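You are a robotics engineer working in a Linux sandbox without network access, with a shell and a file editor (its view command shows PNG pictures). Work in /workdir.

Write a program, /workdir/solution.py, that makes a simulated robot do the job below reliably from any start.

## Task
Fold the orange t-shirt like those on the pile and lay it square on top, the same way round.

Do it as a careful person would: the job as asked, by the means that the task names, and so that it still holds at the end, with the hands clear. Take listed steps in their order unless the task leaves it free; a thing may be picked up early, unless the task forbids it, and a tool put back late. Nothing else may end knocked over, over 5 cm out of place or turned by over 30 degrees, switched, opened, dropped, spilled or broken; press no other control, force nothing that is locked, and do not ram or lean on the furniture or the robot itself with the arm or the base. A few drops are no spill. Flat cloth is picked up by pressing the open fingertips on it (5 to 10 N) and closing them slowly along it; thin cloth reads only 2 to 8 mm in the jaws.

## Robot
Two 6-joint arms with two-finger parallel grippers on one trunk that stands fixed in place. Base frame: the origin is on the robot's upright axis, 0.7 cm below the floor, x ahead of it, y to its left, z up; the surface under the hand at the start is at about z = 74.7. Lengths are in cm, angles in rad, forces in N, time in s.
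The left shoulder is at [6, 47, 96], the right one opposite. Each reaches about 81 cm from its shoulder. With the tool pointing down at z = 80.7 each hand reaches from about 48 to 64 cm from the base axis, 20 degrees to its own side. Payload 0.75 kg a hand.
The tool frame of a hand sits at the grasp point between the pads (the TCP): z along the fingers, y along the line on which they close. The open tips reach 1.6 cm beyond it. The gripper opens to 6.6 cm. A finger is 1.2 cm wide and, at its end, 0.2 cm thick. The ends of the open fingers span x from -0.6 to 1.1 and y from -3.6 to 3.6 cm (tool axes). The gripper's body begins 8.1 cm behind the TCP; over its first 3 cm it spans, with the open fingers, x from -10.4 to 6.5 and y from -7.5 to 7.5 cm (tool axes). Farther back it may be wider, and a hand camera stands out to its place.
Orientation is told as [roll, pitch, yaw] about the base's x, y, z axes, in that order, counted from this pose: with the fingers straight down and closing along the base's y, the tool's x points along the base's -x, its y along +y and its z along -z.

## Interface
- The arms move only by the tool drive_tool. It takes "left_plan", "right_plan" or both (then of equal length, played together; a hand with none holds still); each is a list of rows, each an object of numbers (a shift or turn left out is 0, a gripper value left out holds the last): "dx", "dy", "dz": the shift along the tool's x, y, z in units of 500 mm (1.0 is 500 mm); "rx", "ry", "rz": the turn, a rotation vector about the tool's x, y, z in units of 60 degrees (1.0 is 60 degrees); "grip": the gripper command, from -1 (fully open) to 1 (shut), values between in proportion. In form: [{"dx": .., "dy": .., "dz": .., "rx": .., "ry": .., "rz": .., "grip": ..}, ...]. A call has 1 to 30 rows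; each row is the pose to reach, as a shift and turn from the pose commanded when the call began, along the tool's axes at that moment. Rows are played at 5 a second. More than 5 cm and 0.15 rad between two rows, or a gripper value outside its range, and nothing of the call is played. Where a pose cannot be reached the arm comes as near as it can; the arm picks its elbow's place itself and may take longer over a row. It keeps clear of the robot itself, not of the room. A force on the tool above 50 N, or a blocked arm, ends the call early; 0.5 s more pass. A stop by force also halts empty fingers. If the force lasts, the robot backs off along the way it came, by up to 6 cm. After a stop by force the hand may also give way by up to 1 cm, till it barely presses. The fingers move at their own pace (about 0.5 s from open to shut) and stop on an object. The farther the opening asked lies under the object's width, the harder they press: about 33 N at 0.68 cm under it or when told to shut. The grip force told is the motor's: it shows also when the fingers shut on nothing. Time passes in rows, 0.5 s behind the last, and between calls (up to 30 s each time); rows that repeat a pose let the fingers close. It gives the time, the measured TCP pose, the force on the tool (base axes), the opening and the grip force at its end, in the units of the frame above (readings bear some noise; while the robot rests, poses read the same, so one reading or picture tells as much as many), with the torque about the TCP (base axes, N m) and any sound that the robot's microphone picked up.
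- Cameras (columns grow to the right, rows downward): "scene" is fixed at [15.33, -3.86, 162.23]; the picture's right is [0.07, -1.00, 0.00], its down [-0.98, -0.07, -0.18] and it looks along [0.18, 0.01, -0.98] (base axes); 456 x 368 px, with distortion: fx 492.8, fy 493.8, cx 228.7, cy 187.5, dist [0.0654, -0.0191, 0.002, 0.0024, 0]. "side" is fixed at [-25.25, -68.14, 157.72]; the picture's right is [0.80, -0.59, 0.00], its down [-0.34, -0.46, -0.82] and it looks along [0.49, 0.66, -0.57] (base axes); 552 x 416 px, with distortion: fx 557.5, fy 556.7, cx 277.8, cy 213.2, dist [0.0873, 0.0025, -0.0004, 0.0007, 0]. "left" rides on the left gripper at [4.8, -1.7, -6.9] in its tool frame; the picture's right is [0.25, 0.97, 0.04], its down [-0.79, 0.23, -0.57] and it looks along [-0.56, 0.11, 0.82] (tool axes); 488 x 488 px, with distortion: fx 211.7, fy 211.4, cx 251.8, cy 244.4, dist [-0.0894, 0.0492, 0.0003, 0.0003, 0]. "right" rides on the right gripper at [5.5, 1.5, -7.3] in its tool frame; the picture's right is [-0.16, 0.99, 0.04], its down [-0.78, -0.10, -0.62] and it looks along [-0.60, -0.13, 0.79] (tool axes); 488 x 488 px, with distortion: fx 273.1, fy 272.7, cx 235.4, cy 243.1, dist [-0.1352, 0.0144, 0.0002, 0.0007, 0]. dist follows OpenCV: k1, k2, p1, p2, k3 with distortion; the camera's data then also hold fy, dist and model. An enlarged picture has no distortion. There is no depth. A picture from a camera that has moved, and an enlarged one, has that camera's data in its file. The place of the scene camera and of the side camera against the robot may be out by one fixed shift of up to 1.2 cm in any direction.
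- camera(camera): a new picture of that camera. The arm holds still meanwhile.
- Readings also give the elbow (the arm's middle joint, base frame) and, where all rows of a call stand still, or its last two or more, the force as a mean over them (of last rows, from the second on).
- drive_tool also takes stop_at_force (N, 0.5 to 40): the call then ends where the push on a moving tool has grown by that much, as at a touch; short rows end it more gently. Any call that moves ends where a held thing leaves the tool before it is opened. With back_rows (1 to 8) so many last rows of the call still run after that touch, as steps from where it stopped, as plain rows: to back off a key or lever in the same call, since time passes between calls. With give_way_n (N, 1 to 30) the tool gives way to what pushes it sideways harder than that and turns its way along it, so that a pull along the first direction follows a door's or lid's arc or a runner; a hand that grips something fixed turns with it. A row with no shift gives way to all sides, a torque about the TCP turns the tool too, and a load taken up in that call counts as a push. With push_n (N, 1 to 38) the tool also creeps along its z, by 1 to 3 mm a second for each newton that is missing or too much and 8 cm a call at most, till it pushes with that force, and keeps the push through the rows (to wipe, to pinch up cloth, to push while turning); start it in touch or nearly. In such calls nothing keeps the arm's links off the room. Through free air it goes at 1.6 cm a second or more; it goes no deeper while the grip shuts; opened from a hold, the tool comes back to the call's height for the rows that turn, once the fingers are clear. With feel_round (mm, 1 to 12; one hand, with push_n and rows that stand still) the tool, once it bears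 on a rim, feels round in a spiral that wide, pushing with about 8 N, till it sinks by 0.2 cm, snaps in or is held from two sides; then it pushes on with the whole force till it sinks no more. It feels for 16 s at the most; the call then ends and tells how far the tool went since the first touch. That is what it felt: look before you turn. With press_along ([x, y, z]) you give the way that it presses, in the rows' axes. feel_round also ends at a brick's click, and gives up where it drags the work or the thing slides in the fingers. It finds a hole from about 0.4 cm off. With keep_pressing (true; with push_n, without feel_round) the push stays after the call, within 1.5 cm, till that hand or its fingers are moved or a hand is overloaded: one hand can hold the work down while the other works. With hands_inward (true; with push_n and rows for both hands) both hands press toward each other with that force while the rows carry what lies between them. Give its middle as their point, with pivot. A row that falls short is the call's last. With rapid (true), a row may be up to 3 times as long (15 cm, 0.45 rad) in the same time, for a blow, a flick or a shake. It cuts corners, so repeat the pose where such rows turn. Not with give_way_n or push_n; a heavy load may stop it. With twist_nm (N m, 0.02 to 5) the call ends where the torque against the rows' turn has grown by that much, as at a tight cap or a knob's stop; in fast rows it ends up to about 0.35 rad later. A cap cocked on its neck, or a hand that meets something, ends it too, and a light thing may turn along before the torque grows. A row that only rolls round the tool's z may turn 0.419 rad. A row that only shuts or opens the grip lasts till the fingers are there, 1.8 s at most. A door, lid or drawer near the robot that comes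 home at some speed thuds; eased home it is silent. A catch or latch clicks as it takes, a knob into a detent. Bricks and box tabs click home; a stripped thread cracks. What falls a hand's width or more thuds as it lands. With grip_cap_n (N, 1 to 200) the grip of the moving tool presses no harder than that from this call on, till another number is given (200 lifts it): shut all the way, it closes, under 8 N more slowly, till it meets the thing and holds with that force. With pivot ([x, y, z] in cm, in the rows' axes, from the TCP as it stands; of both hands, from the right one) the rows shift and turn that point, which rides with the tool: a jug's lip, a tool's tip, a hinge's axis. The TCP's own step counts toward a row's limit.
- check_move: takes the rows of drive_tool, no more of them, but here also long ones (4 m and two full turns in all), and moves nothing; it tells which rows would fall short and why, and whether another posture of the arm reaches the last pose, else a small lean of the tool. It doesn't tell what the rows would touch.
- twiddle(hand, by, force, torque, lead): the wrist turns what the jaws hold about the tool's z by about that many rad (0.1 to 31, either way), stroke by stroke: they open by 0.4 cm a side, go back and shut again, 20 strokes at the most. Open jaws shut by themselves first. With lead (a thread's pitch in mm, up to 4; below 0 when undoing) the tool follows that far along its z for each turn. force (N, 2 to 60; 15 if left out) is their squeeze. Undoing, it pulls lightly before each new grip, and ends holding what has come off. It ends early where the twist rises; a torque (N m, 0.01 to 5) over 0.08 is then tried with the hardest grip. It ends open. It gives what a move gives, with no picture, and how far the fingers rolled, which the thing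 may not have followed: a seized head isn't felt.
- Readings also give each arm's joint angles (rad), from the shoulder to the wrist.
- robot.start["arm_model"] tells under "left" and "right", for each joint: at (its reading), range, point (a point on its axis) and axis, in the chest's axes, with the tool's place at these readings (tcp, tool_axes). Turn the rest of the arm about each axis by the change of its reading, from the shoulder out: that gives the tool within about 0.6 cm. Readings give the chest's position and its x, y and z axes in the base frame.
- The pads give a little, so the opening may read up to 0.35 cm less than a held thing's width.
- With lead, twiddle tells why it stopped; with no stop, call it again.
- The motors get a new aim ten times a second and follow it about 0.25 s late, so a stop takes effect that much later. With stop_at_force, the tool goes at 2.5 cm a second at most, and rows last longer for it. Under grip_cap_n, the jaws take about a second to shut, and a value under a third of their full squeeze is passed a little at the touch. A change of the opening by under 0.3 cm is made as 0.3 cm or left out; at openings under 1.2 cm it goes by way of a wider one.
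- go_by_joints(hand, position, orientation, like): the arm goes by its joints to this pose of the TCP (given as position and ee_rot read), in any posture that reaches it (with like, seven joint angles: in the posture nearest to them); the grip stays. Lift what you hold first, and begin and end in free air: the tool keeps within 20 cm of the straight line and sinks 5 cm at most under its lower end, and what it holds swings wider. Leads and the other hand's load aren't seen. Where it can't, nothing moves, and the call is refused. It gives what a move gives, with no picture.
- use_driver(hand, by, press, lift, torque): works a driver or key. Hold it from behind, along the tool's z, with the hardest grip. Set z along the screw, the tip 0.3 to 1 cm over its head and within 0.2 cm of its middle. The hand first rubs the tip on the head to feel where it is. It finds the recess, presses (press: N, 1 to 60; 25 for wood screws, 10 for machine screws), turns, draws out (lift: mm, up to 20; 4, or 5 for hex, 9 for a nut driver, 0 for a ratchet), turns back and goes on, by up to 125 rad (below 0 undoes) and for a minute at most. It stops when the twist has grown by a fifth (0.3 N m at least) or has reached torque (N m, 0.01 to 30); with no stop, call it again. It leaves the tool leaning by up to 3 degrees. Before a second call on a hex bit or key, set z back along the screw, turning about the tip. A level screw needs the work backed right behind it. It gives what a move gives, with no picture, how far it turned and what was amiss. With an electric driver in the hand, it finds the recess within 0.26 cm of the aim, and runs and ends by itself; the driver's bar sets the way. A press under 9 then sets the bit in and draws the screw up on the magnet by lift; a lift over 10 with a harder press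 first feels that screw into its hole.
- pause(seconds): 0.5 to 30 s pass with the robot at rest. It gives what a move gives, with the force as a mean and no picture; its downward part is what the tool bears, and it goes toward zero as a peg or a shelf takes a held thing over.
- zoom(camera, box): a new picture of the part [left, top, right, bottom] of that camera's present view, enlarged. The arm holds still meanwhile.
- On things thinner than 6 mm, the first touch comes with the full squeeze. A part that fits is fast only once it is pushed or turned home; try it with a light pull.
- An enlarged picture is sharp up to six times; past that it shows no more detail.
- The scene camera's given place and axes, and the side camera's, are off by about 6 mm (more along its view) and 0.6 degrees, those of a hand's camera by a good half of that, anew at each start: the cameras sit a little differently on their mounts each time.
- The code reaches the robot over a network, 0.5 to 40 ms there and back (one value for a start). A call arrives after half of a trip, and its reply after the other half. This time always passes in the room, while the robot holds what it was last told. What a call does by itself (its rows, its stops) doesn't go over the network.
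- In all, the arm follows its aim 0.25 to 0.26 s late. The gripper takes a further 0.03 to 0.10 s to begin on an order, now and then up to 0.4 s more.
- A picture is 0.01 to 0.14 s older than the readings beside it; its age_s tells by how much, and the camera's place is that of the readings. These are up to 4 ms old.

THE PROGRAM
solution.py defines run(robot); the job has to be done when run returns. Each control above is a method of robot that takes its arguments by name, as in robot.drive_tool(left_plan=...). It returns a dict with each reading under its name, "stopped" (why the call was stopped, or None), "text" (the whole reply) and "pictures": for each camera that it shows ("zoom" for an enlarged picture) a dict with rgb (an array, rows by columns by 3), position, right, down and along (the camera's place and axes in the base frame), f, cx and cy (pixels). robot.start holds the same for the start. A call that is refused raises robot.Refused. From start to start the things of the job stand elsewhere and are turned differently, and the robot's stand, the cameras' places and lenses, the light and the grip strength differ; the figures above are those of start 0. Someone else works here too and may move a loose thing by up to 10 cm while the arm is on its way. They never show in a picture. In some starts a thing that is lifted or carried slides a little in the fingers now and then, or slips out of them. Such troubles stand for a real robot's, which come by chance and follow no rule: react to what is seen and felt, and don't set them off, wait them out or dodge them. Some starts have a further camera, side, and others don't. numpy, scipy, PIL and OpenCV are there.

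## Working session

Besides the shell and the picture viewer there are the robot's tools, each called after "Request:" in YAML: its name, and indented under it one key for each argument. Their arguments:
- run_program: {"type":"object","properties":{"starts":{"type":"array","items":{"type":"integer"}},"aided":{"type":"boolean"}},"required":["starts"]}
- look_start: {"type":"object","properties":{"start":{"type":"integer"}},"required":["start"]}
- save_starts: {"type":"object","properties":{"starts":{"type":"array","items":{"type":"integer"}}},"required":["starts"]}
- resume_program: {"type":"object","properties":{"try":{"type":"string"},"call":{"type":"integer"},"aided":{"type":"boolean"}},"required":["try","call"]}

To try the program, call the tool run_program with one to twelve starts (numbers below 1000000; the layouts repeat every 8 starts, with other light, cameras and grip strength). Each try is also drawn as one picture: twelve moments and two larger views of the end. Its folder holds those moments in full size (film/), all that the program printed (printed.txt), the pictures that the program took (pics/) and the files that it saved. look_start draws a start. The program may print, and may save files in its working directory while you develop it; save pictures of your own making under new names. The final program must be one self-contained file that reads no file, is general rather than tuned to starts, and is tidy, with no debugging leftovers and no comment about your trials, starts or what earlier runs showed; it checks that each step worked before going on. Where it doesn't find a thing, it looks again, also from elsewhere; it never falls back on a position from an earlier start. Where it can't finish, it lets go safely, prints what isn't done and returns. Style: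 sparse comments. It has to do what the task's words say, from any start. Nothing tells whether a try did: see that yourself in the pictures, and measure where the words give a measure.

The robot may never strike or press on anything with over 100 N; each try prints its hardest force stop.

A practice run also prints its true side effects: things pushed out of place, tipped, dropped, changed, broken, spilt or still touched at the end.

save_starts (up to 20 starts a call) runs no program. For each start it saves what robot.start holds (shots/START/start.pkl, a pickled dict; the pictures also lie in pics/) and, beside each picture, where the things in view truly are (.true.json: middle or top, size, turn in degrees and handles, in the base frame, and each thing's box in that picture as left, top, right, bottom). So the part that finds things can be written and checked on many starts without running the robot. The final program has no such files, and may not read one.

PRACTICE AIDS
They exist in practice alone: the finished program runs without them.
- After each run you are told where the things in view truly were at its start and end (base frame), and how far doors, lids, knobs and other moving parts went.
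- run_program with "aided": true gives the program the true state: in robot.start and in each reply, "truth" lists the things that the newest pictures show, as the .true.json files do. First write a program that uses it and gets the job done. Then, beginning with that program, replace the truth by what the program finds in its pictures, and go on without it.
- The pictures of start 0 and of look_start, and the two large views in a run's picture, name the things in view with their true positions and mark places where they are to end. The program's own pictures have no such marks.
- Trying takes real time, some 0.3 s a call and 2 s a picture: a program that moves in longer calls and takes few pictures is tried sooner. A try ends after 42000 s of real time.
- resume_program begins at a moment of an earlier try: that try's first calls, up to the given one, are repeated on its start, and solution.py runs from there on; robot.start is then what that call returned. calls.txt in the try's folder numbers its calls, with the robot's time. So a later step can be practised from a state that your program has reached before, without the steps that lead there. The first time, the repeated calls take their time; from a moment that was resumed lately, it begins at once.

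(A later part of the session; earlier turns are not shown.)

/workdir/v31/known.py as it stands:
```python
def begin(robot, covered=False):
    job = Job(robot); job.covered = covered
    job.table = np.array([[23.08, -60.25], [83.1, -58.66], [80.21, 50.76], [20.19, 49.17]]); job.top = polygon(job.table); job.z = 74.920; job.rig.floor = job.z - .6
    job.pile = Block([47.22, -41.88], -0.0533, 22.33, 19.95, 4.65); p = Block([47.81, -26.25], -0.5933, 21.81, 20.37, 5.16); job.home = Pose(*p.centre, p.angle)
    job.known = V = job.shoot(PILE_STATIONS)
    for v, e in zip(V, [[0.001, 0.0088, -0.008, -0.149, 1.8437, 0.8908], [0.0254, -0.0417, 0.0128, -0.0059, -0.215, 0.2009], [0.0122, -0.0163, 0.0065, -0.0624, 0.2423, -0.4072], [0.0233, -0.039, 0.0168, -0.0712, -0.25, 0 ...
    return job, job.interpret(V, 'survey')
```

```bash
cd /workdir/dev; cat unfold.py; cat t_st.py; cat exp.py shim.py known.py build.sh; cat t_full.py t_exp.py mock.py
```

```text
HANG = 55
HEM_SPAN = 28
APART = np.array([.5, -.5])


class Spreader(Bench):
    """Getting the shirt to lie open and face down, its hem towards the robot."""

    def grip_at(self, sight, tip):
        way = sight.inward(tip, 5)
        return tip + BITE * way, way

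    def spare(self, hand, sight, tip):
        """How well the hand gets to a tip; negative if it cannot pinch there, or has kept missing there."""
        spot, way = self.grip_at(sight, tip)
        hopeless = (depth_inside(self.table, spot) < 1.5 or depth_inside(self.pile.corners(), [spot, spot - 5 * way]).max() > -4.5
                    or sum(distance(spot, miss) < 3.5 for miss in self.misses) > 2)
        return -1 if hopeless or self.pinch_rot(hand, spot, way) is None else 71 - distance(spot, hand.shoulder[:2])

    def trail(self, hand, sight, tip):
        """Lift the shirt by one tip and lower it halfway, so that its lowest tip lies free; gives the way it went."""
        self.pinch({hand: self.grip_at(sight, tip)}, gap=5.6)
        start, way = np.array([max(self.near_edge(0) + 16, 40), -4 * hand.side]), np.array([0, hand.side])
        rot = upright(hand.outward(start))
        self.carry(*({hand: pose} for pose in (
            (hand.pos + 22 * UP, upright(hand.yaw)), (at(start, self.z + HANG + 6), rot), (None, None),
            (at(start, self.z + HANG - 1), rot), (at(start + 25 * way, self.z + HANG - 24), rot))))
        return way

    def drop(self, hand, way):
        self.carry({hand: (at(hand.pos[:2] + (10 if hand is self.left else 2) * way, self.z + 9), None)})
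        self.let_go([hand], JAWS)
        self.lead = -way

    def pair(self, xs, ys, heights):
        """Poses of both hands with their fingertips at these places over the table."""
        places = np.broadcast_arrays(xs, ys, heights)
        return {h: (np.array([x, y, self.z + TIP + height]), upright(h.turned)) for h, x, y, height in zip(self.hands, *places)}

    def line_of_hands(self):
        return wrap(heading(self.left.pos - self.right.pos) - np.pi / 2)

    def wheel(self, centre, span, height, angle=0):
        """Raise both hands and turn the line between them, till it runs across that heading."""
        a, b = (h.pos[:2] for h in self.hands)
        first, last = np.array([*(a + b) / 2, distance(a, b), self.line_of_hands()]), np.array([*centre, span, angle])
        stages = [{}, {}, {}, {}]
        for hand in self.hands:
            shares = np.array([0, .3, .65, 1])
            spots = [p[:2] + hand.side * p[2] / 2 * frame(p[3])[1] for p in first + np.outer(shares, last - first)]
            rolls = np.interp(shares, (0, 1), [wrap(hand.yaw - hand.outward(spots[0])), wrap(hand.turned - hand.outward(spots[-1]))])
            for stage, spot, roll, level in zip(stages, spots, rolls, (14, .72 * height, height, height)):
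                stage[hand] = at(spot, max(hand.pos[2], self.z + TIP + level)), upright(hand.outward(spot) + roll)
        self.carry(*stages)

    def lay_taut(self):
        """Stretch the held shirt between the hands and lay it down towards the robot."""
        for hand in self.hands:
            hand.turned = np.clip(wrap(hand.yaw - self.line_of_hands() + hand.side * .6), -1.1, 1.1) - hand.side * .6
        self.wheel((57, 0), 38, 42)
        for span in np.arange(42, 58, 3):
            self.carry(self.pair(57, span * APART, 42))
            reached = distance(self.left.seen_pos, self.right.seen_pos)
            log('span %.1f reached %.1f' % (span, reached))  #D
            if span - reached > 2.6:
                break
        self.peek('taut')  #D
        ys, near = (reached - 1) * APART, max(self.near_edge(-25, 25) + 4, 28.5)
        self.carry(*(self.pair(x, ys, height) for x, height in ((70, 39), (58, 27), (near + 6, 6), (near + 1, 3), (near, 1.8))), rapid=True)
        self.let_go(self.hands)
        self.lead = np.array([1, 0])

    def spread(self, hand, sight, tip):
        """Hold the shirt by this tip and by the one that then hangs lowest, and lay it down taut."""
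        other = self.right if hand is self.left else self.left
        self.park([other])
        way = self.trail(hand, sight, tip)
        sight = self.glance('trail')
        tip = min(sight.tips(), key=lambda p: p @ way)
        if self.spare(other, sight, tip) < 0 or distance(tip, hand.pos[:2]) < 14:
            return self.drop(hand, way)
        self.pinch({other: self.grip_at(sight, tip)}, gap=5.6)
        self.lay_taut()

    def take_tips(self, sight, tips):
        """Pinch the first tip with the left hand and the second with the right; False if they cannot."""
        ahead, abreast = unit(tips[0] - tips[1])
        if abreast < -.25 or min(self.spare(h, sight, tip) for h, tip in zip(self.hands, tips)) < 0:
            return False
        grips = {h: self.grip_at(sight, tip) for h, tip in zip(self.hands, tips)}
        if abreast < .35:
            near = self.right if ahead > 0 else self.left
            self.pinch({near: grips.pop(near)}, gap=5.2)
            self.carry({near: (near.pos + [1, 8 * near.side, 5], None)})
        self.pinch(grips, gap=5.2)
        return True

    def lay_by_hem(self):
        """Hang the shirt from its hem corners, swing it out and lay it down towards the robot."""
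        for hand in self.hands:
            hand.turned = np.copysign(np.pi / 2, wrap(hand.yaw - self.line_of_hands()))
        x = self.hem_line + 2.8
        self.wheel((54, 0), HEM_SPAN + 1.5, 52)
        self.peek('hung')  #D
        path = (54, 52), (54, 52), (69.5, 49.5), *[(69.5, 49.5)] * (1 + VAR % 2), (57.5, 32.5), (x + 5, 6.5), (x + 1, 3.5)
        self.carry(*(self.pair(x, (HEM_SPAN + .03 * height) * APART, height) for x, height in path), step=5.3, rapid=True)
        self.rig.steer(self.pair(x, HEM_SPAN * APART, 1.5), step=2)

    def change_hands(self):
        """Set the hem down along the line between the arms, and let each hand take the other's corner."""
        xs = np.array([54, max(self.near_edge(-3, 20) + 5, 30)])
        for hand, x in zip(self.hands, xs):
            out = hand.outward((x, -2))
            hand.turned = out + np.clip(np.copysign(np.pi / 2, wrap(hand.yaw - self.line_of_hands())) - np.pi / 2 - out, -2.4, 2.4)
        self.wheel((xs.mean(), 19), np.ptp(xs), 46, -np.pi / 2)
        self.carry(self.pair(xs, 22, 21), self.pair(xs, 3, 5), self.pair(xs, -2, 1.8))
        self.let_go(self.hands)
        sight = self.look('across')
        tips = [min(sight.tips(), key=lambda tip: distance(tip, (x, -5))) for x in (xs[1] - 3, xs[0] + 3)]
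        expect(distance(*tips) > 20 and self.take_tips(sight, tips), 'the hem corners do not lie free')

    def open_out(self, face_up):
        """With the hem corners in hand, lay the shirt flat on its front."""
        if not face_up:
            self.lay_by_hem()
        if face_up or self.glance('face').face_up:
            self.change_hands()
            self.lay_by_hem()
        self.rig.move({h: [(None, None, opening(2.5)), (h.pos + [-1.5, 3.5 * h.side, .5], None)] for h in self.hands}, step=1.2)
        self.let_go(self.hands)
        self.lead = np.array([1, 0])

    def loosen(self, sight, sides):
        """One step towards two known corners that the hands can take."""
        def nearer(tip):
            return max(self.hands, key=lambda h: self.spare(h, sight, tip) + .01 * h.side * tip[1])

        def handy(tips):
            return [tip for tip in tips if self.spare(nearer(tip), sight, tip) > 0]
        cuffs, tips = handy(side.cuff for side in sides), handy(sight.tips()) or handy(outline(sight.mask)[::4 * SCALE])
        expect(tips, 'the shirt lies out of reach', Failed)
        if self.lead is None and not cuffs:
            hand = self.left if self.spare(self.left, sight, tips[0]) > 3 else nearer(tips[0])
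            return self.drop(hand, self.trail(hand, sight, tips[0]))
        tip = cuffs[0] if cuffs else max(tips[:5], key=lambda t: t @ self.lead)
        self.spread(nearer(tip), sight, tip)
exec(open('/workdir/dev/off.py').read())
RES=8
def project(view,pts):
    c,spin=view.place(); rays=((pts-c)@spin).astype('f4'); out=np.zeros(pts.shape[:2],'f4'); seen=np.zeros(pts.shape[:2],bool)
    for t in view.tiles:
        if 'hp' not in t:
            g=np.log(t['rgb'][...,:2].astype('f4').sum(2)+8); t['hp']=cv2.GaussianBlur(g,(0,0),S0)-cv2.GaussianBlur(g,(0,0),S1*t['f']/np.linalg.norm(pts[0,0]-c))
        d=np.maximum(rays@np.float32(t['along']),1e-3); u=(rays@np.float32(t['right'])/d*t['f']+t['cx']).astype('f4'); v=(rays@np.float32(t['down'])/d*t['f']+t['cy']).astype('f4')
        ok=(u>1)&(v>1)&(u<t['rgb'].shape[1]-2)&(v<t['rgb'].shape[0]-2); out[ok]=cv2.remap(t['hp'],u,v,cv2.INTER_LINEAR)[ok]; seen|=ok
    return out,seen
S0=.8;S1=.3;W=.55
def relief(V,pose,z):
    a=np.arange(15,-15,-1/RES); xy=pose.world(np.stack(np.meshgrid(a,a,indexing='ij'),-1)); hs=np.arange(-.3,12,.15); sc=[]
    B=lambda im,w=W: cv2.GaussianBlur(im,(0,0),w*RES)
    for h in hs:
        pts=np.dstack([xy,np.full(xy.shape[:2],z+h)]); P=[project(v,pts) for v in V]
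        N=[p/np.sqrt(B(p*p,.3)+1e-6)*s for p,s in P]; n=sum(s.astype('f4') for _,s in P)
        sc.append(B((sum(N)**2-sum(x*x for x in N))/np.maximum(n*(n-1),2)))
    sc=np.array(sc); return hs[sc.argmax(0)],sc.max(0),xy
if __name__=='__main__':
  rows=[]
  for a in sys.argv[1:]:
    r,k,n=a.split(':'); f=glob.glob(f'/workdir/runs/{r}_*start{k}/look{n}*.pkl')[0]; d=pickle.load(open(f,'rb')); V=load_views(d); p=d['pile']; t=time.time()
    h,q,xy=relief(V,Pose(*p['centre'],p['angle']),d['z']); print(a,time.time()-t,np.percentile(q[60:-60,60:-60],[10,50,90]),V[1].tiles[0]['rgb'].shape,V[1].tiles[0]['f'],V[0].tiles[0]['f'])
    rgb=V[0].flat(d['z']+7)[0]; px=to_pixels(xy).astype('f4'); rgb=cv2.remap(rgb,px[...,0],px[...,1],cv2.INTER_CUBIC).clip(0,255).astype('u1')[...,::-1]
    rows.append(np.vstack([rgb,cv2.applyColorMap((h/12*255).clip(0,255).astype('u1'),cv2.COLORMAP_TURBO),np.dstack([(q*255).clip(0,255).astype('u1')]*3)]))
  cv2.imwrite('/workdir/m.png',np.hstack(rows))
def main(robot):
    job, sight = begin(robot); L, R = job.hands; rig = job.rig; z = job.z
    job.hem_lays = 1
    job.advance(sight)
    job.snap('end', 'scene', at(job.pile.centre, z + 7), 32)
    job.park([R]); job.watch(L, (44, 20, 88), at(job.pile.centre, z + 6)); job.snap('end', 'left', at(job.pile.centre, z + 6), 32); job.park([L])
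    job.return_pile()
    job.top_of_pile(job.look('top', PILE_STATIONS).views)
    job.snap('end', 'scene', at(job.pile.centre, z + 7), 32)
    job.peek = lambda tag: [job.snap(tag, c, R.fingertips - 4 * UP, 36) for c in ('scene', 'right')]
    job.take_off_pile()
class Shim:
    def __init__(self, robot):
        self._r = robot
        self.start = {'chest position': [0, 0, 96], **robot.start}
        self.start['arm_model'] = {n: {'point': [None, [6, 47 * s, 0]]} for n, s in (('left', 1), ('right', -1))}
        self.start['pictures'] = {k: {'rgb': np.zeros(s)} for k, s in (('scene', (368, 456)), ('left', (488, 488)), ('right', (488, 488)), ('side', (416, 552)))}
        log('start keys', list(robot.start))
    def __getattr__(self, k): return getattr(self._r, k)


def run(robot):
    try: main(Shim(robot))
    except Exception:
        import traceback; log(traceback.format_exc()); print(traceback.format_exc()[-150:])
    pickle.dump(TRACK, open('track.pkl', 'wb')); log('real', time.time() - T0)
def begin(robot, covered=False):
    job = Job(robot); job.covered = covered
    job.table = np.array([[10.65, -66.34], [71.57, -73.91], [85.09, 34.78], [24.16, 42.35]]); job.top = polygon(job.table); job.z = 74.020; job.rig.floor = job.z - .6
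    job.pile = Block([46.55, -44.95], -1.4106, 21.91, 20.69, 5.00); p = Block([46.55, -44.95], -1.4106, 21.91, 20.69, 5.00); job.home = Pose(*p.centre, p.angle)
    job.known = V = job.shoot(PILE_STATIONS)
    for v, e in zip(V, [[-0.0156, 0.0106, -0.008, 0.3273, 1.0813, 0.292], [-0.0318, 0.0254, 0.0198, 0.09, -0.0699, 0.3713], [0.0531, -0.0202, -0.0018, -0.1502, 0.2476, -0.4101], [-0.0341, 0.0192, 0.0167, -0.1463, -0.1497, 0.2532], [0.0489, -0.021, 0.005, -0.0444, 0.2009, -0.2915], [-0.0418, 0.0208, 0.0156, -0.1804, -0.0694, 0.1886], [0.0469, -0.0201, 0.0114, 0.081, 0.1218, -0.0518], [0.0314, -0.0419, 0.0003, 0.2009, -0.2094, 0.0548], [0.0304, -0.0451, -0.0019, 0.0848, -0.2856, -0.3445]]): v.error = np.array(e); v.find_grain(job.z)
    return job, job.interpret(V, 'survey')
#!/bin/bash
cd /workdir/dev
for f in "$@"; do cat $f.py; echo; echo; done > ../solution.py
python3 -m py_compile ../solution.py && wc -l ../solution.py; rm -rf ../__pycache__
import sys; sys.path.insert(0,'/workdir/dev')
from mock import *
ns=load(); J=ns['Job']
H=ns['HALF']; F=np.vstack([H,H[::-1]*[1,-1]])
A=F.copy(); A[:,1]=A[:,1].clip(None,9.5); B=A.copy(); B[:,1]=B[:,1].clip(-9.5); P=B.copy(); P[:,0]=P[:,0].clip(-22.6); T=F.copy(); T[:,0]=T[:,0].clip(None,-14)
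D=np.vstack([H[:7],[[-14,-26.3]],H[2::-1]*[1,-1]])
PILES=list(zip([(49.4,-36.4),(48.4,-26.4),(41.8,-33.2),(47,-44.6),(38.6,-38),(53.8,-19.7),(50.9,-34.5),(42.7,-45.1)], [24,-36,41,-83,48,-2,18,33]))
def state(poly):
    m.shapes=[(np.array(poly,float),ORANGE)] if poly is not None else []; m.tee=dict(name='orange t-shirt',top_z=76,corners=[[0,0,0]],own_corners=[],neck=[49,39,0],lies_open=.5)
def after(name,then):
    f=getattr(J,name)
    def g(self,*a,**k):
        r=f(self,*a,**k); then(self,*a); return r
    setattr(J,name,g)
after('trail',lambda s,h,*a: state(np.array([[40,-6],[48,6],[46,24],[34,24],[33,6]])*[1,h.side]))
def taut(s):
    m.n+=1; state(place((D-D[6])*[1,-1],[28.5,-26],.65) if m.n==1 else place(T,[14.5,0],np.pi))
after('lay_taut',taut)
def hem(s):
    m.k+=1; state(place(F,[73,m.y],m.a))
    if m.k==1: m.shapes.append((np.array([[58+4*np.cos(a),4*np.sin(a)] for a in np.arange(0,6.2,.3)]),(160,200,80)))
after('lay_by_hem',hem)
f0=J.look
def lk(self,tag,*a):
    if tag=='across': state([[27,-5],[57,-5],[56,25],[28,25]])
    return f0(self,tag,*a)
J.look=lk
S=np.array([[0,9.5],[-20,9.5],[-44,17],[-46.6,10]]); S=np.vstack([S,S[::-1]*[1,-1]])
after('fold_sleeve',lambda s,*a: state(place(S,[73,m.y],m.a)))
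after('fold_corners',lambda s,*a: state(place(B,[73,m.y],m.a)))
after('fold_hem',lambda s,*a: state(place(P,[60,m.y],m.a)))
def sl(self,hand,a,b,h,tw=0):
    if hand.side<0: m.pile=(b.origin-2*ns['unit'](b.origin-a.origin),b.angle)
    else: b=b.shifted(0,0,tw*.95); state(place(P,b.world([11.3,0]),b.angle))
after('slide',sl)
def mp(self,l):
    f1(self,l); m.j+=1; return (1,2*(k%3-1)) if m.j==1 else (0,0)
f1=J.misplacement; J.misplacement=mp
after('lay_on_pile',lambda s,*a: state(None))
after('push_pile',lambda s,*a: setattr(m,'pile',(s.pile.centre*1.,s.pile.angle)))
for k in map(int,sys.argv[1]):
    print('layout',k); m=Mock(); m.n=m.k=m.j=0; m.y=2*(k%3-1); m.a=.04*(k%3-1); m.pile=np.array(PILES[k][0]),np.radians(PILES[k][1]); state([[40,0],[56,2],[58,18],[42,20]]); ns['run'](m)
import sys; sys.path.insert(0,'/workdir/dev')
from mock import *
ns=load(); m=Mock(); J=ns['Job']
H=ns['HALF']; F=np.vstack([H,H[::-1]*[1,-1]])
def state(poly):
    m.shapes=[(poly,ORANGE)] if poly is not None else []; m.tee=dict(name='orange t-shirt',top_z=76,corners=[[0,0,0]],own_corners=[],neck=[49,39,0],lies_open=.5)
A=F.copy(); A[:,1]=A[:,1].clip(None,9.5); B=A.copy(); B[:,1]=B[:,1].clip(-9.5); P=B.copy(); P[:,0]=P[:,0].clip(-22.6)
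def after(name,then):
    f=getattr(J,name)
    def g(self,*a,**k):
        r=f(self,*a,**k); then(self,*a); return r
    setattr(J,name,g)
def sl(self,hand,a,b,h):
    if h>4: m.pile=(b.origin-2*ns['unit'](b.origin-a.origin),b.angle)
    else: state(place(P,b.world([11.3,0]),b.angle))
after('slide',sl)
def begin(robot):
    j=J(robot); return j,j.survey()
f0=J.look
def lk(self,tag,*a):
    if tag=='turned': state(place(P,[29,13],np.pi))
    return f0(self,tag,*a)
J.look=lk
ns['begin']=begin; m.pile=np.array([48.,-41]),0.
state(place(P,[60,0],0) if sys.argv[1]=='p' else place(F,[73,0],0)); ns['run'](m)
"""Kinematic stand-in for the robot: only for catching Python errors and refused rows."""
import pickle, numpy as np, cv2, os, sys
from scipy.spatial.transform import Rotation as Rot
DOWN = np.diag([-1., 1., -1.])
sys.path.insert(0,'/workdir/dev'); from ik import ik, LIM
import traceback
def where(): return [f'{f.name}:{f.lineno}' for f in traceback.extract_stack() if f.filename=='solution.py' and f.name not in ('play','move','carry','run','main','steer')]
class Refused(Exception): pass
class Mock:
    Refused = Refused
    def __init__(self, k=0):
        self.start = pickle.load(open(f'/workdir/shots/{k}/start.pkl', 'rb')); s = self.start
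        self.z = 74.2; self.clock = 0
        self.pose = {h: [np.array(s[h + '_position']), Rot.from_euler('xyz', s[h + '_ee_rot']).as_matrix() @ DOWN, -1.] for h in ('left', 'right')}
        self.mount = {}; self.q = {h: ik(h, *self.pose[h][:2]) for h in self.pose}; self.said = set()
        for h in self.pose:
            p, R, _ = self.pose[h]; c = s['pictures'][h]
            self.mount[h] = {k: R.T @ (np.array(c[k]) - (p if k == 'position' else 0)) for k in ('position', 'right', 'down', 'along')}
        rng = np.random.default_rng(0); n = cv2.GaussianBlur(rng.normal(size=(1200, 1800)).astype('f4'), (0, 0), 9, sigmaY=2.); n /= n.std()
        self.wood = (np.array([200, 170, 120]) * (1 + .05 * n[..., None])).astype('f4')
        self.wood[~self.poly([[22, -60], [80, -60], [80, 48], [22, 48]])] = 60
        self.pile = np.array([48., -36]), .4
        self.shapes = []; self.tee = None; self.on_release = lambda: None
    def say(self, *a):
        k = (a[0], a[1], str(where()))
        if k not in self.said: self.said.add(k); print(*a, where())
    def px(self, p): return ((np.array([110, 90]) - np.asarray(p, float)) * 10)[..., ::-1]
    def poly(self, p):
        m = np.zeros((1200, 1800), 'u1'); cv2.fillPoly(m, [self.px(p).astype('i4')], 1); return m > 0
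    def reply(self, **kw):
        r = dict(stopped=None, text='', clock=self.clock); r.update(kw)
        for h, (p, R, g) in self.pose.items():
            q = p.copy(); q[2] = max(q[2], self.z + 1.6 * -R[2, 2])
            r.update({h + '_position': q.tolist(), h + '_ee_rot': Rot.from_matrix(R @ DOWN.T).as_euler('xyz').tolist(), h + '_finger_gap': max(.4, 3.3 * (1 - g)), h + '_contact_force': [0, 0, 0]})
        return r
    def drive_tool(self, left_plan=None, right_plan=None, **o):
        stopped = None; released = False
        if left_plan and right_plan: assert len(left_plan) == len(right_plan)
        for h, plan in (('left', left_plan), ('right', right_plan)):
            if not plan: continue
            assert 1 <= len(plan) <= 30
            p0, R0, g0 = self.pose[h]; sh = np.array([6, 47 if h == 'left' else -47, 96]); k = 3 if o.get('rapid') else 1
            for row in plan:
                p = p0 + R0 @ np.array([row['dx'], row['dy'], row['dz']]) * 50; R = R0 @ Rot.from_rotvec(np.array([row['rx'], row['ry'], row['rz']]) * np.pi / 3).as_matrix()
                assert np.linalg.norm(p - self.pose[h][0]) <= 5 * k and Rot.from_matrix(R.T @ self.pose[h][1]).magnitude() <= (.419 if np.allclose(p, self.pose[h][0], atol=1e-6) and np.allclose(R[:, 2], self.pose[h][1][:, 2], atol=1e-6) else .15 * k) and abs(row['grip']) <= 1, (h, p, self.pose[h][0], Rot.from_matrix(R.T @ self.pose[h][1]).magnitude())
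                if np.linalg.norm(p - 20 * R[:, 2] - sh) > 60.2: self.say('out of reach', h, p)
                q = ik(h, p, R, self.q[h]); bad = (q < LIM[:, 0] + .02) | (q > LIM[:, 1] - [0, 0, 0, .1, .05, .1]) | (abs(q) > 2.95)
                if bad[[0, 1, 3, 4, 5]].any(): self.say('limit', h, np.flatnonzero(bad) + 1, p.round(), q.round(2))
                if abs(q[4]) < .2: self.say('singular', h, p.round(), q.round(2))
                if abs(q - self.q[h]).max() > .6: self.say('fast', h, p.round(), q.round(2))
                self.q[h] = q
                self.pose[h] = [p, R, row['grip']]
                if o.get('stop_at_force') and p[2] < self.z + 1.6: stopped = 'force'; break
            released |= g0 > .9 and self.pose[h][2] < .5
        self.clock += len(left_plan or right_plan) * .2 + .5
        if released: self.on_release()
        return self.reply(stopped=stopped)
    def go_by_joints(self, hand, position, orientation):
        self.pose[hand][:2] = np.array(position), Rot.from_euler('xyz', orientation).as_matrix() @ DOWN; self.q[hand] = ik(hand, *self.pose[hand][:2]); return self.reply()
    def zoom(self, camera, box):
        c = dict(self.start['pictures'][camera])
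        if camera in self.pose:
            p, R, _ = self.pose[camera]; c.update({k: R @ v + (p if k == 'position' else 0) for k, v in self.mount[camera].items()})
        w, h = 2 * (box[2] - box[0]), 2 * (box[3] - box[1]); f, cx, cy = 2 * c['f'], 2 * (c['cx'] - box[0]), 2 * (c['cy'] - box[1])
        u, v = np.meshgrid(np.arange(w), np.arange(h)); d = ((u - cx) / f)[..., None] * np.array(c['right']) + ((v - cy) / f)[..., None] * np.array(c['down']) + np.array(c['along']); e = np.array(c['position'])
        def hit(z): return e[:2] + d[..., :2] * ((z - e[2]) / np.minimum(d[..., 2], -.01))[..., None]
        tex = self.wood.copy()
        for pts, col in self.shapes: tex[self.poly(pts)] = col
        q = self.px(hit(self.z)).astype('f4'); rgb = cv2.remap(tex, q[..., 0], q[..., 1], cv2.INTER_LINEAR, borderValue=(60, 60, 60))
        ce, a = self.pile; A = np.array([[np.cos(a), np.sin(a)], [-np.sin(a), np.cos(a)]])
        for hh in (0, 1.4, 2.8, 4.2, 5.6):
            l = (hit(self.z + hh) - ce) @ A.T; rgb[(abs(l) < [10.8, 9.7]).all(-1)] = (200, 105, 45)
        rgb[np.linalg.norm(l - [-3.6, 0], axis=-1) < 4.3] = (160, 200, 80)
        out = dict(rgb=rgb.clip(0, 255).astype('u1'), f=f, cx=cx, cy=cy, **{k: c[k] for k in ('position', 'right', 'down', 'along')})
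        return self.reply(pictures={'zoom': out}, truth=[self.tee] if self.tee else [])
    def camera(self, camera):
        r = self.zoom(camera, [0, 0, 244, 244]); r['pictures'][camera] = r['pictures']['zoom']; return r
ORANGE = (200, 105, 45)
HALF = np.array([[0, 5.5], [-3.5, 15], [-9, 23.5], [-17, 19], [-15, 15.5], [-43, 16]]); FLAT = np.vstack([HALF, HALF[::-1] * [1, -1]])
DIAG = np.vstack([HALF, [[-15, -16], [-9, -23.5], [-3.5, -15], [0, -5.5]]])
def place(p, xy, a): return np.array(p) @ np.array([[np.cos(a), np.sin(a)], [-np.sin(a), np.cos(a)]]) + xy
def load():
    os.makedirs('/tmp/mock', exist_ok=True); os.chdir('/tmp/mock'); ns = {}; exec(compile(open('/workdir/solution.py').read(), 'solution.py', 'exec'), ns); return ns
```

```bash
cd /workdir; cat runs/045_start91/log.txt | cut -c1-260 | grep -v '^  [lr] ' ; ls runs | tail -30; cat dev/off.py dev/ed.py dev/lg.sh dev/both.sh dev/summ.sh dev/show.py dev/snaps.py
```

```text
VAR 245 /workdir/runs/045_start91
start keys ['stopped', 'text', 'clock', 'left_position', 'left_ee_rot', 'left_contact_force', 'left_torque', 'left_finger_gap', 'left_finger_force', 'left_joint angles', 'left_elbow', 'right_position', 'right_ee_rot', 'right_contact_force', 'right_torque', 'ri
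pile [ 46.66 -45.05] -82 [21.81 20.84  4.74]
LOOK 1 survey area 1627 [[26.7, -15.9, 74.8], [25.1, 14.1, 74.4], [57.6, 17.0, 74.1], [67.0, -12.6, 75.9]] [72.3, 5.4, 74.3] 0.89 real 16
 slabs [[47.0, -44.6], [46.4, -44.6], [47.1, -45.1]]
BODY [25.79  0.31] 5 fit 1.00 surplus 0 [19.9  20.77] [-1.78 -1.03] [2.47 3.5 ] False
DO fold
sleeve 1 [[-12.5  16.7]] 10.071468156051415 [[58.44  6.73]]
pinch left [58.24 20.03] -85 [ 0. -2.  5.]
over [[-0.5, -0.2, 7.4]]
over [[0.5, 0.6, 5.7]]
over [[-0.0, 0.1, 2.0]]
sleeve -1 [[-12.5 -16.7]] 10.071468156051415 [[59.07 -0.12]]
pinch right [ 61.26 -13.24] 95 [ -0. -19.   5.]
over [[0.0, 0.7, 8.9]]
over [[0.3, -0.5, 6.3]]
over [[-0.0, 0.0, 2.3]]
LOOK 2 half area 1064 [[28.0, -12.0, 76.5], [26.6, 15.7, 74.2], [58.7, 11.5, 76.0], [63.1, 1.2, 77.0]] [72.4, 5.6, 74.3] 0.59 real 192
 slabs [[47.0, -44.6], [46.4, -44.6], [47.1, -45.1]]
half [[10.6, 10.4, 10.2, 10.2, 10.1, 9.9, 9.7], [9.8, 9.6, 9.5, 9.3, 9.1, 9.1, 8.8]] 10.071468156051415
corner 1 [[-42.26  12.93]] [[-43.5    5.21]]
pinch left [28.95 13.58] -85 [0. 0. 5.]
over [[-0.3, -0.0, 5.1]]
over [[0.6, 0.2, 3.6]]
over [[-0.0, 0.1, 2.0]]
corner -1 [[-43.59 -11.67]] [[-43.4   -6.47]]
pinch right [ 29.84 -11.04] 95 [0. 0. 5.]
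over [[-0.3, 0.1, 4.2]]
over [[0.2, -0.3, 3.0]]
over [[0.0, 0.1, 2.0]]
LOOK 3 strip area 933 [[29.0, -1.5, 75.4], [26.3, 5.5, 75.7], [58.6, 11.5, 76.0], [63.0, 1.1, 77.0]] [72.4, 5.6, 74.3] 0.53 real 333
 slabs [[47.0, -44.6], [46.4, -44.6], [47.1, -45.1]]
strip [73.56  5.05] 5.684232266708714 widths [18.9 19.6 21.2 21.5 21.5 21.4 21.  20.6 20.4 19.8 19.3 18.9 18.2] middles [ 0.65  0.5   0.   -0.15 -0.15 -0.    0.1  -0.    0.   -0.    0.05  0.05  0.1 ] hems [-48.6 -47.6]
pinch left [28.14  8.04] 6 [ 3. 13. 89.]
pinch right [30.5  -5.64] 6 [ -3.  13. -78.]
LOOK 4 drawn area 598 [[27.4, -0.6, 92.5], [26.0, 5.8, 97.7], [47.0, 9.2, 76.1], [51.7, -1.1, 77.0]] [61.0, 3.6, 74.2] 0.39 real 408
 slabs [[47.0, -44.6], [46.4, -44.6], [47.1, -45.1]]
drawn 12.232201729076603 true 11.574541027617471 seen [-11.8 -11.4 -11.8 -12.1 -12.3 -12.3 -12.4 -12.3 -12.2 -12.3 -11.9 -11.7 -11.5 -12.3 -13.1] [np.float64(22.16971482367252), np.float64(22.07147723063639)]
over [[-0.2, 0.0, 21.0], [-0.1, -0.0, 20.1]]
over [[0.0, -0.1, 9.3], [-0.1, 0.1, 9.1]]
over [[-0.2, -0.2, 3.4], [-0.2, -0.1, 3.1]]
pile [ 46.53 -44.86] -82 [21.81 20.61  5.17]
LOOK 5 packet area 468 [[54.7, 2.4, 74.6], [57.6, 8.0, 74.9], [47.3, 9.3, 75.9], [52.8, -0.2, 75.3]] [61.0, 3.7, 74.3] 0.28 real 491
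 slabs [[47.0, -44.6], [46.4, -44.6], [47.1, -45.1]]
packet [48.85  1.48] 11.214298128641058 size 24.6 20.0 fill 0.95 [[11.9, 12.8, 12.2, 12.1, 12.5, 12.9, 13.5, 12.3], [-11.0, -11.4, -11.7, -12.0, -12.1, -11.9, -11.6, -11.3]] [[11.0, 10.8, 10.5, 10.1, 9.9, 9.8, 9.4, 9.3], [-10.8, -10.6, -10.4, -10.0, -9.6, -9.4
pile [ 40.66 -11.53] -7 [21.56 20.35  4.72]
LOOK 6 packet area 475 [[35.7, 16.7, 74.6], [31.4, 13.8, 74.6], [38.1, 6.4, 75.9], [39.3, 17.4, 75.0]] [30.2, 19.3, 74.3] 0.27 real 613
 slabs [[40.5, -11.1], [41.0, -11.9]]
packet [41.65 13.35] 155.19911258219435 size 24.7 20.4 fill 0.94 [[12.4, 12.0, 12.1, 12.6, 13.2, 14.2, 13.2, 11.2], [-11.8, -11.8, -11.8, -11.7, -11.5, -11.3, -10.9, -10.4]] [[11.8, 11.2, 10.5, 10.2, 9.6, 9.3, 8.7, 8.2], [-10.6, -10.6, -10.6, -10.2, -10.1, -10
LOOK 7 packet area 484 [[35.7, 15.5, 74.6], [32.8, 11.9, 74.5], [39.3, 5.4, 75.9], [38.9, 16.8, 75.0]] [30.0, 17.6, 74.3] 0.27 real 675
 slabs [[40.5, -11.1], [41.0, -11.9]]
packet [41.84 13.03] 159.9669399488187 size 24.7 20.6 fill 0.96 [[13.0, 12.8, 12.4, 12.4, 12.8, 13.3, 13.7, 11.9], [-11.3, -11.5, -11.6, -11.6, -11.6, -11.3, -11.3, -11.1]] [[11.0, 10.6, 10.4, 10.0, 9.8, 9.5, 9.1, 8.8], [-11.3, -11.2, -11.2, -10.5, -10.3, -10.
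LOOK 8 packet area 486 [[35.1, 14.6, 74.6], [33.1, 10.4, 74.5], [40.9, 5.6, 75.9], [37.6, 16.5, 75.1]] [29.0, 15.2, 74.3] 0.27 real 736
 slabs [[40.5, -11.1], [41.0, -11.9]]
packet [41.47 13.64] 173.15008493142702 size 24.9 20.4 fill 0.95 [[12.6, 13.2, 12.5, 12.4, 12.6, 13.0, 13.7, 12.0], [-11.6, -11.8, -11.8, -11.8, -11.8, -11.5, -11.8, -11.7]] [[10.7, 10.6, 10.6, 10.2, 10.1, 9.8, 9.5, 9.2], [-11.1, -10.9, -10.9, -10.4, -10.0, -9
pinch left [35.46 19.9 ] -7 [-9. 10. 75.]
pinch right [34.15  8.98] -7 [  9.  10. -88.]
tips [[0.0, 5.0], [-0.6, -4.3]]
 snap lifted [[42.2, 13.4, 101.9], [48.4, 19.3, 83.8], [44.2, 8.9, 85.6], [41.7, 15.8, 97.8]] [40.7, 13.6, 102.1] [0.7, 0.26]
 snap above [[27.5, -9.5, 91.4], [33.8, -5.9, 79.4], [30.5, -14.6, 80.8], [26.9, -7.6, 87.4]] [26.4, -9.6, 92.4] [0.7, 0.23]
 snap lain [[44.9, -11.8, 81.2], [36.5, -5.5, 79.1], [32.5, -14.7, 79.6], [41.7, -9.6, 81.0]] [44.0, -11.8, 81.7] [0.7, 0.26]
LOOK 12 lain area 0 [[45.0, -11.8, 81.2], [36.5, -5.5, 79.1], [32.5, -14.7, 79.6], [41.7, -9.6, 81.0]] [44.0, -11.8, 81.7] 0.19 real 958
 slabs [[40.7, -11.1], [41.1, -11.9], [42.0, -11.5]]
overhang [[1.0, 0.8, -1.8, -5.2], [-0.4, -0.2, -0.3, -1.6], [-0.9, -0.6, -0.7, -5.7], [1.0, 1.6, 1.6, 1.7]] lime [[-3.7, 0.8]]
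 snap above [[28.1, -10.8, 91.1], [35.1, -3.6, 79.7], [32.4, -16.6, 81.0], [27.2, -8.9, 87.0]] [26.3, -11.0, 91.9] [0.67, 0.26]
 snap lain [[44.0, -11.8, 81.2], [36.5, -3.7, 79.3], [33.9, -17.0, 80.0], [40.2, -9.9, 81.4]] [43.0, -11.9, 81.8] [0.7, 0.26]
LOOK 15 lain area 0 [[44.0, -11.8, 81.2], [36.5, -3.7, 79.3], [33.9, -17.0, 80.0], [40.2, -9.9, 81.4]] [43.0, -11.9, 81.8] 0.19 real 1101
 slabs [[40.6, -11.1], [41.0, -11.9], [42.0, -11.5]]
overhang [[0.3, 0.0, -3.7, -5.6], [0.2, 0.2, 0.4, -2.9], [-1.0, -0.6, -0.6, -7.0], [1.1, 0.4, 3.3, 3.3]] lime [[-5.5, 0.0]]
 snap lain [[43.2, -12.1, 80.4], [36.3, -3.7, 79.3], [33.7, -16.9, 80.2], [39.4, -9.8, 82.1]] [43.8, -11.8, 82.1] [2.99, 3.04]
follow 0.6563829787234042 22.189811203530777 20.257932701077667 6.749580468025858
pile [ 39.14 -11.27] -8 [21.56 20.35  4.72]
LOOK 17 top area 0 [[43.2, -12.1, 80.4], [36.3, -3.7, 79.3], [33.7, -16.9, 80.2], [39.4, -9.8, 82.1]] [43.8, -11.8, 82.1] 0.21 real 1159
 slabs [[40.6, -11.1], [41.0, -11.9]]
 true [[-9.0, -9.6], [4.5, -7.7], [5.8, 8.1], [-13.0, 9.4]] pile [[-9.5, 8.7], [-8.5, -10.1], [9.9, -9.0], [11.0, 9.4]] neck [ 3.27 -0.24] thick 4.7
overhang [[0.2, 0.1, 0.5, 0.4], [-0.2, 0.2, 0.4, -1.1], [0.7, 1.0, 0.8, 0.7], [-0.9, 0.3, 0.3, 0.9]] lime [[-5.1, 0.1], [-5.5, -1.8], [-5.9, 1.5], [-6.1, 1.3]]
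 snap end [[43.2, -12.1, 80.4], [36.3, -3.7, 79.3], [33.7, -16.9, 80.2], [39.4, -9.8, 82.1]] [43.8, -11.8, 82.1] [6.55, 6.61]
 snap end [[43.2, -12.1, 80.4], [36.3, -3.7, 79.3], [33.7, -16.9, 80.2], [39.4, -9.8, 82.1]] [43.8, -11.8, 82.1] [6.55, 6.61]
push [ 39.14 -11.27] -8 to [ 46.55 -44.95] -81 fingers [-8.66  8.09] -45 26 right 26
follow 0.7092469018112488 21.53371992767415 21.245588652358602 5.003963202825163
pile [ 47.38 -45.49] -79 [21.56 20.35  4.72]
LOOK 20 pushed area 0 [[47.1, -48.2, 80.2], [53.2, -39.5, 79.4], [39.8, -40.6, 80.2], [48.2, -44.1, 81.7]] [47.4, -48.9, 81.9] 0.21 real 1328
 slabs [[47.7, -45.3], [47.1, -46.0], [47.9, -46.7]]
 true [[-10.2, -8.4], [4.6, -8.4], [6.7, 7.0], [-11.8, 9.8]] pile [[-8.5, -10.1], [10.1, -8.7], [10.7, 9.7], [-8.4, 8.7]] neck [ 3.47 -1.  ] thick 4.5
home [ 46.55 -44.95] -80.82142658115393
follow 0.6253934942287513 20.969138205393268 20.727834730237884 6.254711492267412
pile [ 46.93 -44.56] -79 [21.56 20.35  4.72]
LOOK 21 top area 0 [[47.1, -48.2, 80.2], [53.2, -39.5, 79.4], [39.8, -40.6, 80.2], [48.2, -44.1, 81.7]] [47.4, -48.9, 81.9] 0.21 real 1350
 slabs [[47.7, -45.3], [47.1, -46.0], [47.9, -46.7]]
 true [[-10.2, -8.3], [4.6, -8.4], [6.7, 7.0], [-11.8, 9.8]] pile [[-8.6, -10.1], [10.1, -8.8], [10.7, 9.7], [-8.3, 8.7]] neck [ 3.47 -1.  ] thick 4.5
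overhang [[0.9, 1.3, 0.4, 0.5], [0.3, 0.6, 0.5, -0.3], [0.3, 0.7, 0.2, 0.1], [-0.4, 0.2, 1.0, -0.8]] lime [[-4.1, 2.0], [-4.6, 1.6], [-4.6, 1.4], [-6.4, 1.5]]
 snap end [[47.1, -48.2, 80.2], [53.2, -39.5, 79.4], [39.8, -40.6, 80.2], [48.2, -44.1, 81.7]] [47.4, -48.9, 81.9] [6.55, 6.61]
 snap lifted [[46.8, -48.0, 79.0], [53.3, -39.6, 79.3], [39.9, -40.9, 79.9], [48.6, -43.8, 78.5]] [46.7, -48.0, 81.2] [6.55, 0.2]
 snap lifted [[46.8, -48.0, 79.0], [53.3, -39.6, 79.3], [39.9, -40.9, 79.9], [48.6, -43.8, 78.5]] [46.7, -48.0, 81.2] [6.55, 0.2]
 snap lifted [[46.6, -48.2, 79.6], [53.2, -39.6, 79.4], [39.9, -40.9, 80.0], [48.2, -43.9, 79.5]] [46.7, -48.4, 81.3] [6.55, 0.2]
 snap lifted [[46.6, -48.2, 79.6], [53.2, -39.6, 79.4], [39.9, -40.9, 80.0], [48.2, -43.9, 79.5]] [46.7, -48.4, 81.3] [6.55, 0.2]
 snap lifted [[50.8, -49.2, 80.4], [50.8, -38.4, 79.3], [39.9, -41.5, 97.2], [48.8, -53.0, 97.5]] [45.9, -49.9, 107.0] [6.55, 0.2]
 snap lifted [[51.8, -49.0, 80.1], [50.8, -38.4, 79.3], [40.4, -41.4, 97.1], [49.0, -52.9, 97.6]] [46.1, -49.9, 107.0] [6.55, 0.2]
real 1499.7358076572418
038_start57
039_start57
040_start64
040_start65
040_start66
040_start67
040_start68
040_start69
040_start70
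040_start71
040_start74
040_start77
040_start78
040_start79
041_start80
041_start81
041_start82
041_start83
041_start84
041_start85
041_start86
041_start87
041_start88
041_start89
041_start91
041_start95
042_start89
043_start89
044_start91
045_start91
import os,sys,glob; os.makedirs('/tmp/mock',exist_ok=True); os.chdir('/tmp/mock')
for _f in ('motion','vision','scene','shirt','job'): exec(compile(open(f'/workdir/dev/{_f}.py').read(),_f+'.py','exec'))
def load_views(d):
    V=[]
    for tiles,tool,e in d['views']:
        v=View([{**t,'rgb':cv2.imdecode(t['rgb'],1)} for t in tiles],tool); v.error=e; V.append(v)
    return V
def load_look(f,full=False):
    d=pickle.load(open(f,'rb')); p=d['pile']; d['pile']=Block(p['centre'],p['angle'],p['length'],p['width'],p['height'])
    if full:
        V=load_views(d); top=polygon(d['table'])
        for v in V: v.classify(d['z'],top)
        s=Sight(V,d['z'],top,d['pile'])
    else:
        s=Sight.__new__(Sight); s.mask=np.unpackbits(d['mask']).reshape(GRID.shape[:2])>0; s.area=area(s.mask)
        s.depth=blur(ndimage.distance_transform_edt(s.mask)-ndimage.distance_transform_edt(~s.mask),.3)/SCALE
    d['im']=cv2.imread(f[:-3]+'jpg'); d['tee']=next((t for t in d['truth'] if 'own_corners' in t),None)
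    if not full:
        c=chroma(d['im'][...,::-1]); s.green=morph((c[...,0]<-.02)&(c[...,1]>.2),cv2.MORPH_CLOSE,.6)&s.mask
    return s,d
def line(im,pts,col,closed=True): cv2.polylines(im,[np.round(to_pixels(pts)*16).astype('i4')],closed,col,1,cv2.LINE_AA,4)
def dot(im,p,col,r=2): cv2.circle(im,tuple(np.round(to_pixels(p[:2])).astype(int).tolist()),r,col,-1)
def sheet(ims,cols,sc=1,box=(52,-26)):
    ims=[cv2.resize(i[30:360,(64-box[0])*5:(64-box[1])*5],None,fx=sc,fy=sc,interpolation=cv2.INTER_AREA if sc<1 else cv2.INTER_CUBIC) for i in ims]; ims+=[ims[0]*0]*(-len(ims)%cols)
    cv2.imwrite('/workdir/m.png',np.vstack([np.hstack(ims[i:i+cols]) for i in range(0,len(ims),cols)]))
def text(im,s,row=0): cv2.putText(im,s,(66,48+18*row),0,.55,(255,255,255),3); cv2.putText(im,s,(66,48+18*row),0,.55,(0,0,0),1)
def sub(f,a,b):
    f='/workdir/dev/'+f; s=open(f).read(); assert s.count(a)==1,(f,a,s.count(a)); open(f,'w').write(s.replace(a,b))
#!/bin/bash
grep -v " 1[12][0-9]\.\] err\|^ snap\|^start keys\|^VAR" /workdir/runs/$1*/log.txt | cut -c1-${2:-200}
#!/bin/bash
# both.sh RUN start snap-regex px cols : looks and snaps on one sheet
cd /workdir/dev; python3 show.py ${SC:-1} ${LC:-4} $1:$2:${LK:-*}; cp ../m.png ../m1.png; python3 snaps.py $1_start$2 "$3" $4 $5; python3 - <<'F'
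import cv2,numpy as np
a=cv2.imread('/workdir/m1.png'); b=cv2.imread('/workdir/m.png'); w=max(a.shape[1],b.shape[1]); cv2.imwrite('/workdir/m.png',np.vstack([np.pad(i,((0,0),(0,w-i.shape[1]),(0,0))) for i in (a,b)]))
F
#!/bin/bash
for k in $(ls -d /workdir/runs/$1*); do echo $(basename $k | sed 's/.*start//'): $(awk '/^LOOK/{if ($3=="open"||$3=="survey") printf "%s ", $5; else if ($3!="trail" && $3!="face" && $3!="drawn") printf "%s ", $3} /^DO /{printf "%s ", ($2=="loosen")?"L":($2=="lay_taut")?"C":($2=="open_out")?"H":$2} /^SETBACK|^MISSED|^FAILED|^DONE|Error/{printf "[%s] ", $0} /^real/{printf "%.0fmin", $2/60}' $k/log.txt); done
exec(open('/workdir/dev/off.py').read())
# show.py scale cols RUN:start:n ...
ims=[]; x1,x0,y1,y0=(float(v) for v in os.environ.get('BOX','80,20,30,-30').split(','))
for a in sys.argv[3:]:
    r,k,n=a.split(':')
    for f in sorted(glob.glob(f'/workdir/runs/{r}_*start{k}/look{n if not n.isdigit() else "%02d"%int(n)}*.jpg')):
        im=cv2.imread(f)[int((88-x1)*5):int((88-x0)*5),int((64-y1)*5):int((64-y0)*5)]; sc=float(sys.argv[1]); im=cv2.resize(im,None,fx=sc,fy=sc,interpolation=cv2.INTER_CUBIC if sc>1 else cv2.INTER_AREA)
        s=f.split('start')[-1].replace('/look',' ')[:-4]; cv2.putText(im,s,(2,14),0,.5,(255,255,255),3); cv2.putText(im,s,(2,14),0,.5,(0,0,0),1); ims.append(im)
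cols=int(sys.argv[2]); print(len(ims)); ims+=[ims[0]*0]*(-len(ims)%cols)
cv2.imwrite('/workdir/m.png',np.vstack([np.hstack(ims[i:i+cols]) for i in range(0,len(ims),cols)]))
import sys,glob,cv2,numpy as np,re
fs=[f for d in sys.argv[1].split(',') for f in sorted(glob.glob(f'/workdir/runs/{d}*/snap*.jpg')) if re.search(sys.argv[2],f.split('/')[-1])]; n=int(sys.argv[3]); cols=int(sys.argv[4])
ims=[]
for f in fs:
    im=cv2.resize(cv2.imread(f),(n,n),interpolation=cv2.INTER_AREA); cv2.putText(im,f.split('/')[-2].split('start')[-1]+' '+f.split('snap')[-1][:-4],(2,12),0,.45,(255,255,255),1); ims.append(im)
ims+=[ims[0]*0]*(-len(ims)%cols); cv2.imwrite('/workdir/m.png',np.vstack([np.hstack(ims[i:i+cols]) for i in range(0,len(ims),cols)]))
```

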